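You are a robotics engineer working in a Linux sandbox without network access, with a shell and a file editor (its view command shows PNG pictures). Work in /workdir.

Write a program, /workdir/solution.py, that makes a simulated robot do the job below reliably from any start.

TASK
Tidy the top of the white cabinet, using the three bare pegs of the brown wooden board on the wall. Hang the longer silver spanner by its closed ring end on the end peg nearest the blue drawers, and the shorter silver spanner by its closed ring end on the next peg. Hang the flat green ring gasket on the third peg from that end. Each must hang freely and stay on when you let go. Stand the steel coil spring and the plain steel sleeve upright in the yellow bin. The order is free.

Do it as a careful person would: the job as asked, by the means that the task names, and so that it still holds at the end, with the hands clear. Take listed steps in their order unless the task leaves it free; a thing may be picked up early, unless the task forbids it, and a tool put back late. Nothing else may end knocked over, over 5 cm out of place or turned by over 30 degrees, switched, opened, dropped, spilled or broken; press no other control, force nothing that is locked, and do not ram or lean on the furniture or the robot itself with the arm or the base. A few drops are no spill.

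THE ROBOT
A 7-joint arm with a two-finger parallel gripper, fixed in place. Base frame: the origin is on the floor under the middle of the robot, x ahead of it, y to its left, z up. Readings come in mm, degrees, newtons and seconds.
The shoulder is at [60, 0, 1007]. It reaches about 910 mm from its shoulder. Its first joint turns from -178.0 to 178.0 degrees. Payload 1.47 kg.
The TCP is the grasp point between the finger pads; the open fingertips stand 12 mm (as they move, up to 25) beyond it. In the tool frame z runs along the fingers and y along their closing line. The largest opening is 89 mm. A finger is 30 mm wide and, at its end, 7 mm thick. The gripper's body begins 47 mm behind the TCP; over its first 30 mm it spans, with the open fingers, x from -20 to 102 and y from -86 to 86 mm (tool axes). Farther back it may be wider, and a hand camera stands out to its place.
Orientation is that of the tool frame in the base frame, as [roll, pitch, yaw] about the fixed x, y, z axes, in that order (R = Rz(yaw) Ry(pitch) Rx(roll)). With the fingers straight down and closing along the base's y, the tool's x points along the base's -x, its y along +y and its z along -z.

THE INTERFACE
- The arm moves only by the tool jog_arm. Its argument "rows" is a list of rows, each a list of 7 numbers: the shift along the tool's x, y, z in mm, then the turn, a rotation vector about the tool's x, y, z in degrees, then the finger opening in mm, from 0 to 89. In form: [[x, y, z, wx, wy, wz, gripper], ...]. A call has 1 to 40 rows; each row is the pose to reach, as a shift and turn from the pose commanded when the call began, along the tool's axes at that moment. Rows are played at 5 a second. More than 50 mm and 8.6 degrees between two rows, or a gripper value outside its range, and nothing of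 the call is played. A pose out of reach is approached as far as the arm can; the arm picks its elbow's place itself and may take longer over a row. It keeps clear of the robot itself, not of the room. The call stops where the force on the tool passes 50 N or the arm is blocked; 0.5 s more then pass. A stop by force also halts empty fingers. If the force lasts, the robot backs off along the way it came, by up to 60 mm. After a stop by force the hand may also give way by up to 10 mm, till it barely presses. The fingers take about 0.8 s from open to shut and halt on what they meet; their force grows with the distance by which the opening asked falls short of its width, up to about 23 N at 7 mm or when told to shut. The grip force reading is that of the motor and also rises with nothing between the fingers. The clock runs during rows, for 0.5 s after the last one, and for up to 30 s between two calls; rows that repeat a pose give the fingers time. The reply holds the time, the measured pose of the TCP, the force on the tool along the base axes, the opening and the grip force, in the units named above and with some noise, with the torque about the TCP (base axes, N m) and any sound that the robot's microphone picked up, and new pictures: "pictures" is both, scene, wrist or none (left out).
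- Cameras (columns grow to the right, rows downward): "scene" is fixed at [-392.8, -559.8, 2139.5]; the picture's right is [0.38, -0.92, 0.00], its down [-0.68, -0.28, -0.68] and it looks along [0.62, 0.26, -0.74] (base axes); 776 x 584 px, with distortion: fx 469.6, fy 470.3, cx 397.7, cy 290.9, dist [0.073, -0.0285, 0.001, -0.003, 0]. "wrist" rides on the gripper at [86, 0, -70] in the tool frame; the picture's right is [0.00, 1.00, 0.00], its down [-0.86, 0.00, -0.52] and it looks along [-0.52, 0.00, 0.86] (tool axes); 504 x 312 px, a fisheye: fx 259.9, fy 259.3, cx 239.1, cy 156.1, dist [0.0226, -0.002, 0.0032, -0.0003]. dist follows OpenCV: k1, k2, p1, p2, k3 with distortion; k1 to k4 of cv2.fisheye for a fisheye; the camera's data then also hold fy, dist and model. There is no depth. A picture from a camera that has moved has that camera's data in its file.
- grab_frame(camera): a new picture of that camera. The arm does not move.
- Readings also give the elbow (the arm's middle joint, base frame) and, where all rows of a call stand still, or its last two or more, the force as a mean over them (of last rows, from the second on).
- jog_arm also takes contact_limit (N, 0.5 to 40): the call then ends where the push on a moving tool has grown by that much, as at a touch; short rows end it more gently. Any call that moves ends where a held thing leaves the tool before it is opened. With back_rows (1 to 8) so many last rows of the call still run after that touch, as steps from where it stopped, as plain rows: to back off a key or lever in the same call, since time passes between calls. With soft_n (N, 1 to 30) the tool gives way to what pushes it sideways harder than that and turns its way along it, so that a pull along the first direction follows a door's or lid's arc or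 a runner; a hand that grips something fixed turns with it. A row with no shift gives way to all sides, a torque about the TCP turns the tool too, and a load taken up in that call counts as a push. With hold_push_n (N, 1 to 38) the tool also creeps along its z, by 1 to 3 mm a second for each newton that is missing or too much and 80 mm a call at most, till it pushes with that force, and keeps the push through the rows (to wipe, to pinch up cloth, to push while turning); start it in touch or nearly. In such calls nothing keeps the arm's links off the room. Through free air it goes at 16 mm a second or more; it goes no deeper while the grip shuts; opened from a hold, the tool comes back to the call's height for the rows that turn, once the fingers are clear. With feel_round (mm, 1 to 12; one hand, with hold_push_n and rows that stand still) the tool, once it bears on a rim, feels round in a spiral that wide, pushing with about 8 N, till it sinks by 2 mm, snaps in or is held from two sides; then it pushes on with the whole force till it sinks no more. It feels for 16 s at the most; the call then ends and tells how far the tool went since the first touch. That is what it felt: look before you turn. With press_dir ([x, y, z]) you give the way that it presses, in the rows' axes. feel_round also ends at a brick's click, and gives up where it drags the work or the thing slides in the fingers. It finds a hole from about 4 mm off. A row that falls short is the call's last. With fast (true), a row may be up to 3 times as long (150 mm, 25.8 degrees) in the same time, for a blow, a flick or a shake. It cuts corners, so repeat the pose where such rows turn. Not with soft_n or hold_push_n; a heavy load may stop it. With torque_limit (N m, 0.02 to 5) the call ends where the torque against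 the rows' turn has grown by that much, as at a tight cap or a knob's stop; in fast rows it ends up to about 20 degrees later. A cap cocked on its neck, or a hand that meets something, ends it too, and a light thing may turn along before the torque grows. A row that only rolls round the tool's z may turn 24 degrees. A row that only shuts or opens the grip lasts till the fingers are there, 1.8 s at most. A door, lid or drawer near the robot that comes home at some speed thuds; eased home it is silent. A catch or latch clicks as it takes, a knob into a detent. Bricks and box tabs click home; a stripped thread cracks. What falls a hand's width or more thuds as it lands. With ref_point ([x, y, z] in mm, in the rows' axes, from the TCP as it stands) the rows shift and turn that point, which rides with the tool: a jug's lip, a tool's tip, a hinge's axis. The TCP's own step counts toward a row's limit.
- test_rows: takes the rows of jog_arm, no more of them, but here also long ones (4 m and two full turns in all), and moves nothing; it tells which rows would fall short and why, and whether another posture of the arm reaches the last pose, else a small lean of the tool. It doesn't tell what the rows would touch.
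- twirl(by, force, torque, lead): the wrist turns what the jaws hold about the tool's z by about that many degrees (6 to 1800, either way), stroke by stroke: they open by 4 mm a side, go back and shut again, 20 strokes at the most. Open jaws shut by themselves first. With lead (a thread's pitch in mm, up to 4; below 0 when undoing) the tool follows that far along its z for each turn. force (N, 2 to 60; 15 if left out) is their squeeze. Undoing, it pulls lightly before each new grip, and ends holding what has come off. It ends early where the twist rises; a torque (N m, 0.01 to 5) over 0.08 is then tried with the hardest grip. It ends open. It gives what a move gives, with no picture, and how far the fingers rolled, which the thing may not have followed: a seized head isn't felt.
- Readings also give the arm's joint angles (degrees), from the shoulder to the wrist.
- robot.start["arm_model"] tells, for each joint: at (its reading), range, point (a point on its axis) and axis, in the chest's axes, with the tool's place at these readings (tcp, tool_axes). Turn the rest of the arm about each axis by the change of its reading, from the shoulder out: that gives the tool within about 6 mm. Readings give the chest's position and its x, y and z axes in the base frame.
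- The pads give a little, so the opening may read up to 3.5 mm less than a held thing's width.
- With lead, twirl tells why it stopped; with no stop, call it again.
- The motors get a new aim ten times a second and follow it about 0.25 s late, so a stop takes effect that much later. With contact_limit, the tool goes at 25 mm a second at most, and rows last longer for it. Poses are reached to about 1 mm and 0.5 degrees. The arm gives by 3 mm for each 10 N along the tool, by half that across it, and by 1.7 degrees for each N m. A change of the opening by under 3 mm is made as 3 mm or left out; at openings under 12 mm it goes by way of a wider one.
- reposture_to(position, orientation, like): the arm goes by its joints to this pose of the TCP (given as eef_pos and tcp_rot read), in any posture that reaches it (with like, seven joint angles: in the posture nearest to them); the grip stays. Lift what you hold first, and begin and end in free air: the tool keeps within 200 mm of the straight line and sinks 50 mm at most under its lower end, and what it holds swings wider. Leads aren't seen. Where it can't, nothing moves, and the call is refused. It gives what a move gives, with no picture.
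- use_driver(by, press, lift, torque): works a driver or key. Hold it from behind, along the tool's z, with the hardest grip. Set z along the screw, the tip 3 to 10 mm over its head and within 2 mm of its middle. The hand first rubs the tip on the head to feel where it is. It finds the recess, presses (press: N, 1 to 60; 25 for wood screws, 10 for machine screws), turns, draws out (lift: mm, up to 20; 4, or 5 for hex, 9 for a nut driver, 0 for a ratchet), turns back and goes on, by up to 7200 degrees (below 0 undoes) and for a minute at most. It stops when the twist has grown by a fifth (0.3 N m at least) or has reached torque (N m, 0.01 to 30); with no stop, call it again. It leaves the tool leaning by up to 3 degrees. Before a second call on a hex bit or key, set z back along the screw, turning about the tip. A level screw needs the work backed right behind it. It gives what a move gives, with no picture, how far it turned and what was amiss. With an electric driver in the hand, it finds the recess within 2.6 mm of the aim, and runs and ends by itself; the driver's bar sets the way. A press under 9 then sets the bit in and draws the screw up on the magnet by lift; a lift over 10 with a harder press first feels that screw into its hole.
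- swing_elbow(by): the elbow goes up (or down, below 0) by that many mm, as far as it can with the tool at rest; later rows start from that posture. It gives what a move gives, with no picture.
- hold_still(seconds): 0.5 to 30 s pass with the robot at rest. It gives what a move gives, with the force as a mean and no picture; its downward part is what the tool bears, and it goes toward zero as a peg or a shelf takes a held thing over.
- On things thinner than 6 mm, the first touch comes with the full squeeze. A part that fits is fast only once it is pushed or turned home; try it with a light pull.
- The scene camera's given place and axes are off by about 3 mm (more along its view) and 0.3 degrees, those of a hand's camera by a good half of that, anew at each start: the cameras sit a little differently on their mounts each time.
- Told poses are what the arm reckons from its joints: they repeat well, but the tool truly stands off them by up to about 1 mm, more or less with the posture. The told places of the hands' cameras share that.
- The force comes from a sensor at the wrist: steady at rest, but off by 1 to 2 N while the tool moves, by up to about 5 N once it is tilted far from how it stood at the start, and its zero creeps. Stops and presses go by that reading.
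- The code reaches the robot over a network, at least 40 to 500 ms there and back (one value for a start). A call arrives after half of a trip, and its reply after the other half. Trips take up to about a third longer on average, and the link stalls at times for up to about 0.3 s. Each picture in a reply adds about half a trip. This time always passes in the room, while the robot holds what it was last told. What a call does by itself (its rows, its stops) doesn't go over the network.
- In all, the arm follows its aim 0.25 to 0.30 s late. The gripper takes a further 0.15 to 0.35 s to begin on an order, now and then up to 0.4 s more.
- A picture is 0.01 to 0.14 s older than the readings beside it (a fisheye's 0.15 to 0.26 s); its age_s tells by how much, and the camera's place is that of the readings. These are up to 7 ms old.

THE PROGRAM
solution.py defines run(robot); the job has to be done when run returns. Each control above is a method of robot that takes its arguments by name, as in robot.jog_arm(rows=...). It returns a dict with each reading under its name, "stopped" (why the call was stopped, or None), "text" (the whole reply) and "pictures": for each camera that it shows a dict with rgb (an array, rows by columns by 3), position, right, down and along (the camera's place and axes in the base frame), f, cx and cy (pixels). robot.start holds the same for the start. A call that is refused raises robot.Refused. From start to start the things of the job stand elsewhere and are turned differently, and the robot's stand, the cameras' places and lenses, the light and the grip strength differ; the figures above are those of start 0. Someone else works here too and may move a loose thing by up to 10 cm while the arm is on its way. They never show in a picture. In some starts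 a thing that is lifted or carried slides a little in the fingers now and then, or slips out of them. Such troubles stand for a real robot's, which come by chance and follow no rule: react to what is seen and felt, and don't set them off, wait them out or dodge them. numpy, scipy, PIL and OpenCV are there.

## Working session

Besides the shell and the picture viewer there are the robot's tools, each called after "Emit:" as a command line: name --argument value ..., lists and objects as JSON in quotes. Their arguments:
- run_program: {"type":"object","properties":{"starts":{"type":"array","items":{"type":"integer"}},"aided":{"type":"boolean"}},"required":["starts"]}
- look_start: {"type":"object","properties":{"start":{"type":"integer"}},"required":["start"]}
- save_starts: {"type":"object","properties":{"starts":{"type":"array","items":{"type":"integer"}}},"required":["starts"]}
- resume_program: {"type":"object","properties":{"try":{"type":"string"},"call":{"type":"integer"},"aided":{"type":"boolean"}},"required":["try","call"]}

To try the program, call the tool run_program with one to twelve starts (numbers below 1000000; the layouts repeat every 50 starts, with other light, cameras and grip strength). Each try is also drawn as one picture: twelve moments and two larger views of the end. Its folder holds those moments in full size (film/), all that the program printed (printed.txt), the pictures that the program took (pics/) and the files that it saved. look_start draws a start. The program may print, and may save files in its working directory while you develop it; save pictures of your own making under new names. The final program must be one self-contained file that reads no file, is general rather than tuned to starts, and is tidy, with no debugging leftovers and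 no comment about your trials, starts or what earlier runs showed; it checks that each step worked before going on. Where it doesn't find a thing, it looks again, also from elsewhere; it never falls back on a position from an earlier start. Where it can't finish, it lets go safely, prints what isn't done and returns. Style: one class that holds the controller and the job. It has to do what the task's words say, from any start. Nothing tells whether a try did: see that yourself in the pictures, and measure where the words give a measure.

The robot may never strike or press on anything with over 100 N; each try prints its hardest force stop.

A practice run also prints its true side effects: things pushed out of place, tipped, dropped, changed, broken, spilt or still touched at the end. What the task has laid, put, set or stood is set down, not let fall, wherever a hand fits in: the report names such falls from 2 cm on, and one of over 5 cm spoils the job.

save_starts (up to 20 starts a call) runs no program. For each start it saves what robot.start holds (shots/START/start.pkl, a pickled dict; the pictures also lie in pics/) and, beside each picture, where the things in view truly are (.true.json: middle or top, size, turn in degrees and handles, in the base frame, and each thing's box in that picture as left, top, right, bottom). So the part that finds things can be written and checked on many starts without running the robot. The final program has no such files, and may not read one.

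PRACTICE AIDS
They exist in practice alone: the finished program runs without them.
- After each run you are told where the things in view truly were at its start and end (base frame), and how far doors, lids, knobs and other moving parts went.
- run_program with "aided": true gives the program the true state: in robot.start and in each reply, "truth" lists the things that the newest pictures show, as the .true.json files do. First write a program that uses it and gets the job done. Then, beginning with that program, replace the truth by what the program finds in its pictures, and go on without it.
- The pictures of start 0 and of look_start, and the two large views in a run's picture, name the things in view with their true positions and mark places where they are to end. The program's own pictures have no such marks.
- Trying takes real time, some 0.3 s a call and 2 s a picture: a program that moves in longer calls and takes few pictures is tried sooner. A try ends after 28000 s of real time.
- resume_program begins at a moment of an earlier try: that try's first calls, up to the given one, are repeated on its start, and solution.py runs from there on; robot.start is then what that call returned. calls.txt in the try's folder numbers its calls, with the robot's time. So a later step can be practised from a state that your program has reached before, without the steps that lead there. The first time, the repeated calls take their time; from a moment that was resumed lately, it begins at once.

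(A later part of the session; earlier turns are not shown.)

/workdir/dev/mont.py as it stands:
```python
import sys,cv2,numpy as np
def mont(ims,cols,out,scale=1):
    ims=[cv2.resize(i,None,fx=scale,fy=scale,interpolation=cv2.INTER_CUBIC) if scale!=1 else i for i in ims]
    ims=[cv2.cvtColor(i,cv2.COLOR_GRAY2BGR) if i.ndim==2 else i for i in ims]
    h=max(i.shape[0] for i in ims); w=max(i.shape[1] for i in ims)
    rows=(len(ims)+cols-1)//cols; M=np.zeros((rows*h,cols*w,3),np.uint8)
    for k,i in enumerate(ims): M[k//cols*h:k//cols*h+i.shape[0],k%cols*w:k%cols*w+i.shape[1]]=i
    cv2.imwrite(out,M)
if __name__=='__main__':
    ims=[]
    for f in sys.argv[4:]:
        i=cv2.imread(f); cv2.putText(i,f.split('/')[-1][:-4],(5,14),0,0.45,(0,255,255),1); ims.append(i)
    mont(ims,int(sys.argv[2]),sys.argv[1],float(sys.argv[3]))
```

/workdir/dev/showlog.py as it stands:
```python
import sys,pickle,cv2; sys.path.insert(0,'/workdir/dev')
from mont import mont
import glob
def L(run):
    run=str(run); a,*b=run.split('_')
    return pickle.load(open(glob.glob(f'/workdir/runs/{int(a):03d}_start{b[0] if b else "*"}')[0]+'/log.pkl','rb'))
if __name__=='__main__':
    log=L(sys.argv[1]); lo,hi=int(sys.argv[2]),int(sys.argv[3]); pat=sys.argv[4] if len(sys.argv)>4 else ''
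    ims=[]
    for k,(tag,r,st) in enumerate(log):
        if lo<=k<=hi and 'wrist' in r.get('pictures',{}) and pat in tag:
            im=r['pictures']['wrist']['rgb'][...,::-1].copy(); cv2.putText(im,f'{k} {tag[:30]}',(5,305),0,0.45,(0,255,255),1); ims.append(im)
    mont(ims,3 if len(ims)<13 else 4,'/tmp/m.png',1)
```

```bash
cd /workdir; sed -n '/^ *22[5-9] /,/^ *25[0-2] /p' runs/055_start120/calls.log | cut -c1-230 | head -70; grep -c deepen runs/055_start12*/calls.log
```

```text
225 stand_in_bin>set_down>go_in>jog jog 5 t 426.4 at [   30.7 -1177.9   998.1] q [-52  43  -4  63  30  48 -49] F [-0.1, -0.9, 0.5] w 43.2   real 3.6
227 stand_in_bin>set_down>go_in>watch>look ['wrist']
   slide true [-1.8  0.2 -0.5] tilt 1
   locate stand_in_bin>set_down>go_in>watch>see_bin bin 1 0.45 [   33.7 -1148.7   900. ] -112 err [ 3.1 -0.1  0. ] -0.7
228 stand_in_bin>set_down>go_in>jog jog 5 t 430.8 at [   31.  -1177.6   962.4] q [-52  44  -3  65  31  45 -52] F [-0.1, -0.8, 0.3] w 43.2   real 4.1
230 stand_in_bin>set_down>go_in>watch>look ['wrist']
   slide true [-2.4 -0.4 -0.5] tilt 1
   locate stand_in_bin>set_down>go_in>watch>see_bin bin 1 0.44 [   34.  -1145.9   900. ] -111 err [3.4 2.7 0. ] -0.4
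231 stand_in_bin>set_down>jog jog 23 t 436.5 at [   42.4 -1182.6   943.5] q [-52  48  -2  62  31  43 -52] F [0.0, -1.0, 1.8] w 43.2 stopped in row 14: the force on the tool changed by as much as was asked; the commanded pose now l
232 stand_in_bin>set_down>grip jog 4 t 438.6 at [   41.4 -1182.1   943.2] q [-52  48  -2  63  31  43 -52] F [0.1, -1.1, 1.0] w 59.8   real 2.1
233 stand_in_bin>set_down>back_out>jog jog 13 t 442.2 at [   31.  -1177.6  1042.5] q [-52  44  -4  54  27  56 -46] F [0.0, -1.0, 0.6] w 59.8   real 3.0
235 stand_in_bin>confirm>look ['wrist']
   locate stand_in_bin>confirm>seen_done spring 1 0.48 [   43.9 -1183.4   904. ] -20 tilt 0/0 err [ 0.  -0.5  0. ]
PLAN sleeve tilt 50  cost 9 merit 27 
236 take>travel>get_to>sweep rep 0 t 448.9 at [  47.7 -757.2 1026.7] q [-17  -8   2 128 -29  29  62] F [-0.1, -1.0, 0.8] w 59.8   real 3.9
237 take>travel>get_to>sweep rep 0 t 450.6 at [  93.8 -588.3 1068.5] q [ -4  -8   9 126 -56  30  76] F [-0.2, -1.0, 0.5] w 59.8   real 1.3
238 take>grip jog 4 t 452.2 at [  93.7 -588.5 1068.3] q [ -4  -8   9 126 -56  30  76] F [-0.1, -1.3, 1.1] w 59.8   real 1.2
240 take>see_around>look ['wrist']
   locate take>see_around>see_again sleeve 1 0.45 [ 311.  -710.8  900. ] 0 tilt 0/0 err [-0.   0.7  0. ]
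241 take>go_in>jog jog 19 t 461.5 at [ 208.8 -653.9 1019.4] q [ -9  16   6 105 -62  23  76] F [-0.3, -1.2, 0.9] w 59.8   real 5.9
243 take>go_in>see_around>look ['wrist']
   locate take>go_in>see_around>see_again sleeve 1 0.48 [ 310.4 -710.8  900. ] 0 tilt 0/0 err [-0.6  0.7  0. ]
244 take>go_in>jog jog 10 t 467.0 at [ 248.9 -675.6  989. ] q [ -9  26   4  96 -63  21  75] F [-0.3, -1.5, 0.1] w 59.8 stopped in row 10: the force on the tool changed by as much as was asked; the commanded pose now lies on the ro
SAY Setback: the hand touched something on its way in.
245 back_out>jog jog 26 t 473.1 at [  93.8 -588.2 1070.7] q [ -3  -8   8 126 -55  30  75] F [-0.2, -1.2, 1.0] w 59.8   real 9.3
246 open_hand>grip jog 4 t 475.1 at [  93.9 -588.3 1070.5] q [ -3  -8   8 126 -55  30  75] F [-0.2, -1.3, 0.7] w 88.6   real 3.0
247 survey>look_down>face>get_to>sweep rep 0 t 477.0 at [ -21.9 -663.  1088.8] q [ -7 -34   0 148 -43  24  44] F [0.2, -1.4, 0.8] w 88.9   real 2.5
248 survey>look_down>face>get_to>sweep rep 0 t 478.8 at [ -88.  -704.9 1169.5] q [ -1 -44 -12 135 -12  50   7] F [-0.3, -1.2, 1.1] w 88.6   real 2.8
250 survey>look_down>look ['wrist']
runs/055_start120/calls.log:10
runs/055_start121/calls.log:10
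runs/055_start122/calls.log:9
runs/055_start123/calls.log:9
runs/055_start124/calls.log:9
runs/055_start125/calls.log:9
runs/055_start126/calls.log:9
runs/055_start127/calls.log:9
runs/055_start128/calls.log:9
runs/055_start129/calls.log:9
```

```bash
cd /workdir; python - <<'E'
import sys; sys.path.insert(0,'dev')
from showlog import L
log=L('55_120')
for k in (241,244,245):
    print(k, log[k][0], log[k][1]['text'][:900]); print()
E
sed -n '/^2[6-9][0-9] /,$p' runs/055_start120/calls.log | cut -c1-200 | sed -n 1,70p; python dev/showlog.py 55_120 240 300 take
```

```text
241 take>go_in>jog time: 461.5
eef_pos: [734.6, -68.6, 1019.4]
tcp_rot: [-179.9, -50.1, -29.3]
force: [-0.3, -1.2, 0.9]
wrist_torque: [0.12, 0.03, 0.15]
gripper_width: 59.8
finger_force: 0.1
joint angles: [-9.1, 16.0, 5.5, 105.2, -62.1, 23.0, 75.9]
elbow: [190.1, -16.0, 1274.0]
joints allow a turn about the tool's z of: [100.0, -250.0]
chest position: [0.2, 0.1, 1006.9]
chest axes: [[1.0, 0.0, 0.0], [0.0, 1.0, 0.0], [0.0, 0.0, 1.0]]

244 take>go_in>jog time: 467.0
eef_pos: [774.8, -90.2, 989.0]
tcp_rot: [-179.9, -50.0, -29.1]
force: [-0.3, -1.5, 0.1]
wrist_torque: [0.13, -0.02, 0.17]
gripper_width: 59.8
finger_force: 0.0
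joint angles: [-9.4, 25.7, 3.8, 96.3, -62.7, 21.0, 75.1]
elbow: [232.9, -25.1, 1248.1]
joints allow a turn about the tool's z of: [180.0, -250.0]
chest position: [0.3, -0.0, 1006.9]
chest axes: [[1.0, 0.0, -0.0001], [0.0, 1.0, 0.0001], [0.0001, -0.0001, 1.0]]
stopped in row 10: the force on the tool changed by as much as was asked; the commanded pose now lies on the row's line, as far along as the tool got

245 back_out>jog time: 473.1
eef_pos: [619.5, -3.1, 1070.7]
tcp_rot: [179.5, -49.9, -28.6]
force: [-0.2, -1.2, 1.0]
wrist_torque: [0.13, 0.06, 0.15]
gripper_width: 59.8
finger_force: 0.0
joint angles: [-3.4, -8.3, 7.9, 125.8, -55.2, 30.0, 75.0]
elbow: [69.0, 7.1, 1304.0]
joints allow a turn about the tool's z of: [100.0, -250.0]
chest position: [0.2, 0.1, 1006.9]
chest axes: [[1.0, 0.0, 0.0], [0.0, 1.0, 0.0], [0.0, 0.0, 1.0]]

260 survey>look_down>look ['wrist']
261 survey>look_down>face>get_to>sweep rep 0 t 496.8 at [-117.3 -957.3 1160.9] q [-61 -18   4 119  38  49 -57] F [0.0, -1.4, 1.0] w 88.6   real 3.2
263 survey>look_down>look ['wrist']
   locate survey>search bin 5 0.55 [   31.6 -1146.4   900. ] -112 err [1.1 2.1 0. ] -0.5
   locate survey>search sleeve 5 0.50 [ 298.  -641.8  900. ] 0 tilt 0/0 err [-1.2  1.7  0. ]
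   locate survey>search spring 5 0.44 [   43.8 -1183.    904. ] 0 tilt 0/0 err [-0.2 -0.2  0. ]
PLAN sleeve tilt 50  cost 14 merit 23 
264 take>travel>get_to>sweep rep 0 t 510.1 at [  65.3 -664.1 1077. ] q [ -7 -15   0 135  44  15 -52] F [-0.7, -1.5, 0.8] w 88.9   real 17.4
265 take>grip jog 4 t 512.4 at [  65.1 -664.6 1077. ] q [ -7 -15   0 135  44  15 -52] F [-0.7, -1.6, 0.7] w 59.8   real 3.3
267 take>see_around>look ['wrist']
   locate take>see_around>see_again sleeve 1 0.44 [ 297.8 -642.5  900. ] 0 tilt 0/0 err [-1.4  0.9  0. ]
268 take>go_in>jog jog 9 t 518.3 at [ 124.4 -659.4 1026.9] q [ -2   0  -2 126  60   9 -66] F [-0.4, -1.4, 0.7] w 59.8   real 6.8
270 take>go_in>see_around>look ['wrist']
   locate take>go_in>see_around>see_again sleeve 1 0.49 [ 297.8 -642.5  900. ] 0 tilt 0/0 err [-1.4  0.9  0. ]
271 take>go_in>jog jog 18 t 527.5 at [ 267.9 -645.2  986.4] q [ -1  28  -2  96  49   9 -54] F [-1.0, -1.3, 1.0] w 59.8   real 10.6
273 take>go_in>see_around>look ['wrist']
   locate take>go_in>see_around>see_again sleeve 1 0.44 [ 298.4 -643.4  900. ] 0 tilt 0/0 err [-0.8 -0.   0. ]
274 take>jog jog 1 t 531.1 at [ 292.2 -644.1  976.5] q [  0  34  -3  90  47  10 -51] F [-0.7, -1.4, 0.9] w 59.8   real 3.5
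275 take>pinch>grip jog 4 t 533.1 at [ 292.3 -643.6  976.9] q [ -1  34  -2  90  48  10 -52] F [-0.7, -0.4, 1.0] w 43.2   real 2.6
276 take>back_out>jog jog 30 t 540.0 at [  65.  -724.8 1077.4] q [-15 -12  -1 130  50  21 -63] F [-0.7, -1.3, -2.7] w 43.2   real 7.3
278 take>look ['wrist']
   slide true [-0.2 -0.6  0.5] tilt 0
279 stand_in_bin>set_down>travel>get_to>sweep>jog jog 12 t 545.5 at [  25.9 -965.6 1109.3] q [-24  -1 -14 116  55  18 -68] F [-0.1, -1.0, -2.4] w 43.2   real 4.4
280 stand_in_bin>set_down>travel>get_to>sweep rep 0 t 546.6 at [  25.6 -964.8 1108.6] q [-24  -1 -14 117  54  18 -67] F [-0.5, -1.2, -2.4] w 43.2   real 1.1
281 stand_in_bin>set_down>travel>get_to>sweep>in_halves>sweep>jog jog 5 t 548.4 at [   22.6 -1048.9  1083.2] q [-28  11 -18 105  56  23 -62] F [-0.3, -1.3, -2.4] w 43.2   real 3.1
282 stand_in_bin>set_down>travel>get_to>sweep>in_halves>sweep rep 0 t 549.6 at [   23.8 -1048.1  1082.4] q [-19  12 -28 104  59  24 -63] F [0.2, -1.5, -2.3] w 43.2   real 1.4
283 stand_in_bin>set_down>travel>get_to>sweep>in_halves>sweep>jog jog 5 t 551.6 at [   26.3 -1108.9  1080.7] q [-22  22 -31  93  54  27 -54] F [0.0, -1.4, -2.7] w 43.2   real 2.4
284 stand_in_bin>set_down>travel>get_to>sweep>in_halves>sweep rep 0 t 552.8 at [   28.2 -1107.3  1080.4] q [-12  25 -43  92  62  31 -58] F [0.5, -0.4, -2.9] w 43.2   real 1.8
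286 stand_in_bin>set_down>watch>look ['wrist']
   slide true [ 0.8 -0.5 -0.3] tilt 0
   locate stand_in_bin>set_down>watch>see_bin bin 1 0.47 [   31.8 -1144.5   900. ] -112 err [1.2 4.  0. ] -1.3
287 stand_in_bin>set_down>go_in>jog jog 1 t 555.7 at [   27.7 -1109.3  1081.5] q [-13  25 -43  92  62  32 -58] F [-0.4, -0.9, -2.7] w 43.2   real 1.4
289 stand_in_bin>set_down>go_in>watch>look ['wrist']
   slide true [ 0.3 -0.4 -0.5] tilt 0
   locate stand_in_bin>set_down>go_in>watch>see_bin bin 1 0.47 [   31.2 -1144.2   900. ] -112 err [0.6 4.3 0. ] -0.9
290 stand_in_bin>set_down>go_in>jog jog 5 t 560.3 at [   26.8 -1108.9  1040.3] q [-15  27 -40  95  68  28 -65] F [-0.2, -0.8, -2.6] w 43.2   real 3.2
292 stand_in_bin>set_down>go_in>watch>look ['wrist']
   slide true [ 0.4 -0.4  0.3] tilt 0
   locate stand_in_bin>set_down>go_in>watch>see_bin bin 1 0.45 [   31.9 -1144.    900. ] -113 err [1.4 4.5 0. ] -1.4
293 stand_in_bin>set_down>go_in>jog jog 5 t 564.8 at [   26.9 -1109.3  1001. ] q [-17  29 -36  96  75  25 -72] F [-0.3, -0.7, -2.6] w 43.2   real 3.2
295 stand_in_bin>set_down>go_in>watch>look ['wrist']
   slide true [ 0.2 -0.7 -0.1] tilt 0
   locate stand_in_bin>set_down>go_in>watch>see_bin bin 1 0.44 [   31.3 -1143.7   900. ] -111 err [0.8 4.8 0. ] -0.0
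296 stand_in_bin>set_down>jog jog 24 t 570.3 at [   38.3 -1115.9   981.3] q [-19  33 -34  93  78  25 -74] F [-0.3, -1.0, -1.2] w 43.2 stopped in row 14: the force on the tool changed by as much as was
297 stand_in_bin>set_down>grip jog 4 t 572.3 at [   37.2 -1115.3   981.1] q [-19  32 -34  93  78  25 -74] F [-0.2, -1.0, 1.1] w 59.8   real 1.9
298 stand_in_bin>set_down>back_out>jog jog 12 t 575.6 at [   27.1 -1108.9  1080.5] q [-14  25 -41  92  61  31 -58] F [-0.2, -0.7, 0.8] w 59.8   real 2.4
300 stand_in_bin>confirm>look ['wrist']
   locate stand_in_bin>confirm>seen_done sleeve 1 0.59 [   43.5 -1119.4   904. ] -31 tilt 0/0 err [-0.6  0.4  0. ]
302 confirm>look ['wrist']
   fit confirm>seen_done 0.00 [-81.8  -8.9 -39.8  -7.9]
   fit confirm>seen_done 0.00 [-81.8  -8.9 -39.8  -7.9]
   fit confirm>seen_done 0.00 [-81.8  -8.9 -39.8  -7.9]
   locate confirm>seen_done sleeve 1 0.59 [   43.1 -1119.1   904. ] -31 tilt 0/0 err [-1.   0.7  0. ]
   locate confirm>seen_done spring 1 0.37 [   43.8 -1183.2   904. ] 0 tilt 0/0 err [-0.2 -0.4  0. ]
303 confirm>look_at_pegs>face>get_to>sweep>in_halves>sweep rep 0 t 582.9 at [  82.4 -702.9 1124. ] q [ -6  -2 -27 126 102  71 -94] F [-1.6, -2.1, 0.9] w 59.8   real 2.6
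304 confirm>look_at_pegs>face>get_to>sweep>in_halves>sweep rep 0 t 584.7 at [-103.4 -525.1 1298. ] q [   4  -28  -15  160  144  110 -130] F [-1.7, -2.2, 0.7] w 59.8   real 1.3
305 confirm>look_at_pegs>face>get_to>sweep rep 0 t 588.5 at [  -0.1 -215.4 1464.2] q [ 15  13   2  57  76  77 -67] F [-1.2, -1.0, -0.2] w 59.8   real 2.5
307 confirm>look_at_pegs>look ['wrist']
   fit confirm>seen_done 0.59 [-40.6   0.   -3.5   0.5]
   fit confirm>seen_done 0.32 [-39.1   4.    0.8   5.8]
   fit confirm>seen_done 0.59 [-43.6   1.4   0.2  -1.1]
308 confirm>look_at_pegs>face>get_to>sweep rep 0 t 593.0 at [-129.5 -215.1 1464. ] q [ 27 -13  -2  88  74  69 -69] F [-1.1, -1.0, 0.0] w 59.8   real 1.8
310 confirm>look_at_pegs>look ['wrist']
   fit confirm>seen_done 0.56 [-40.   -0.2   3.5   0.5]
SAY All is done.
```

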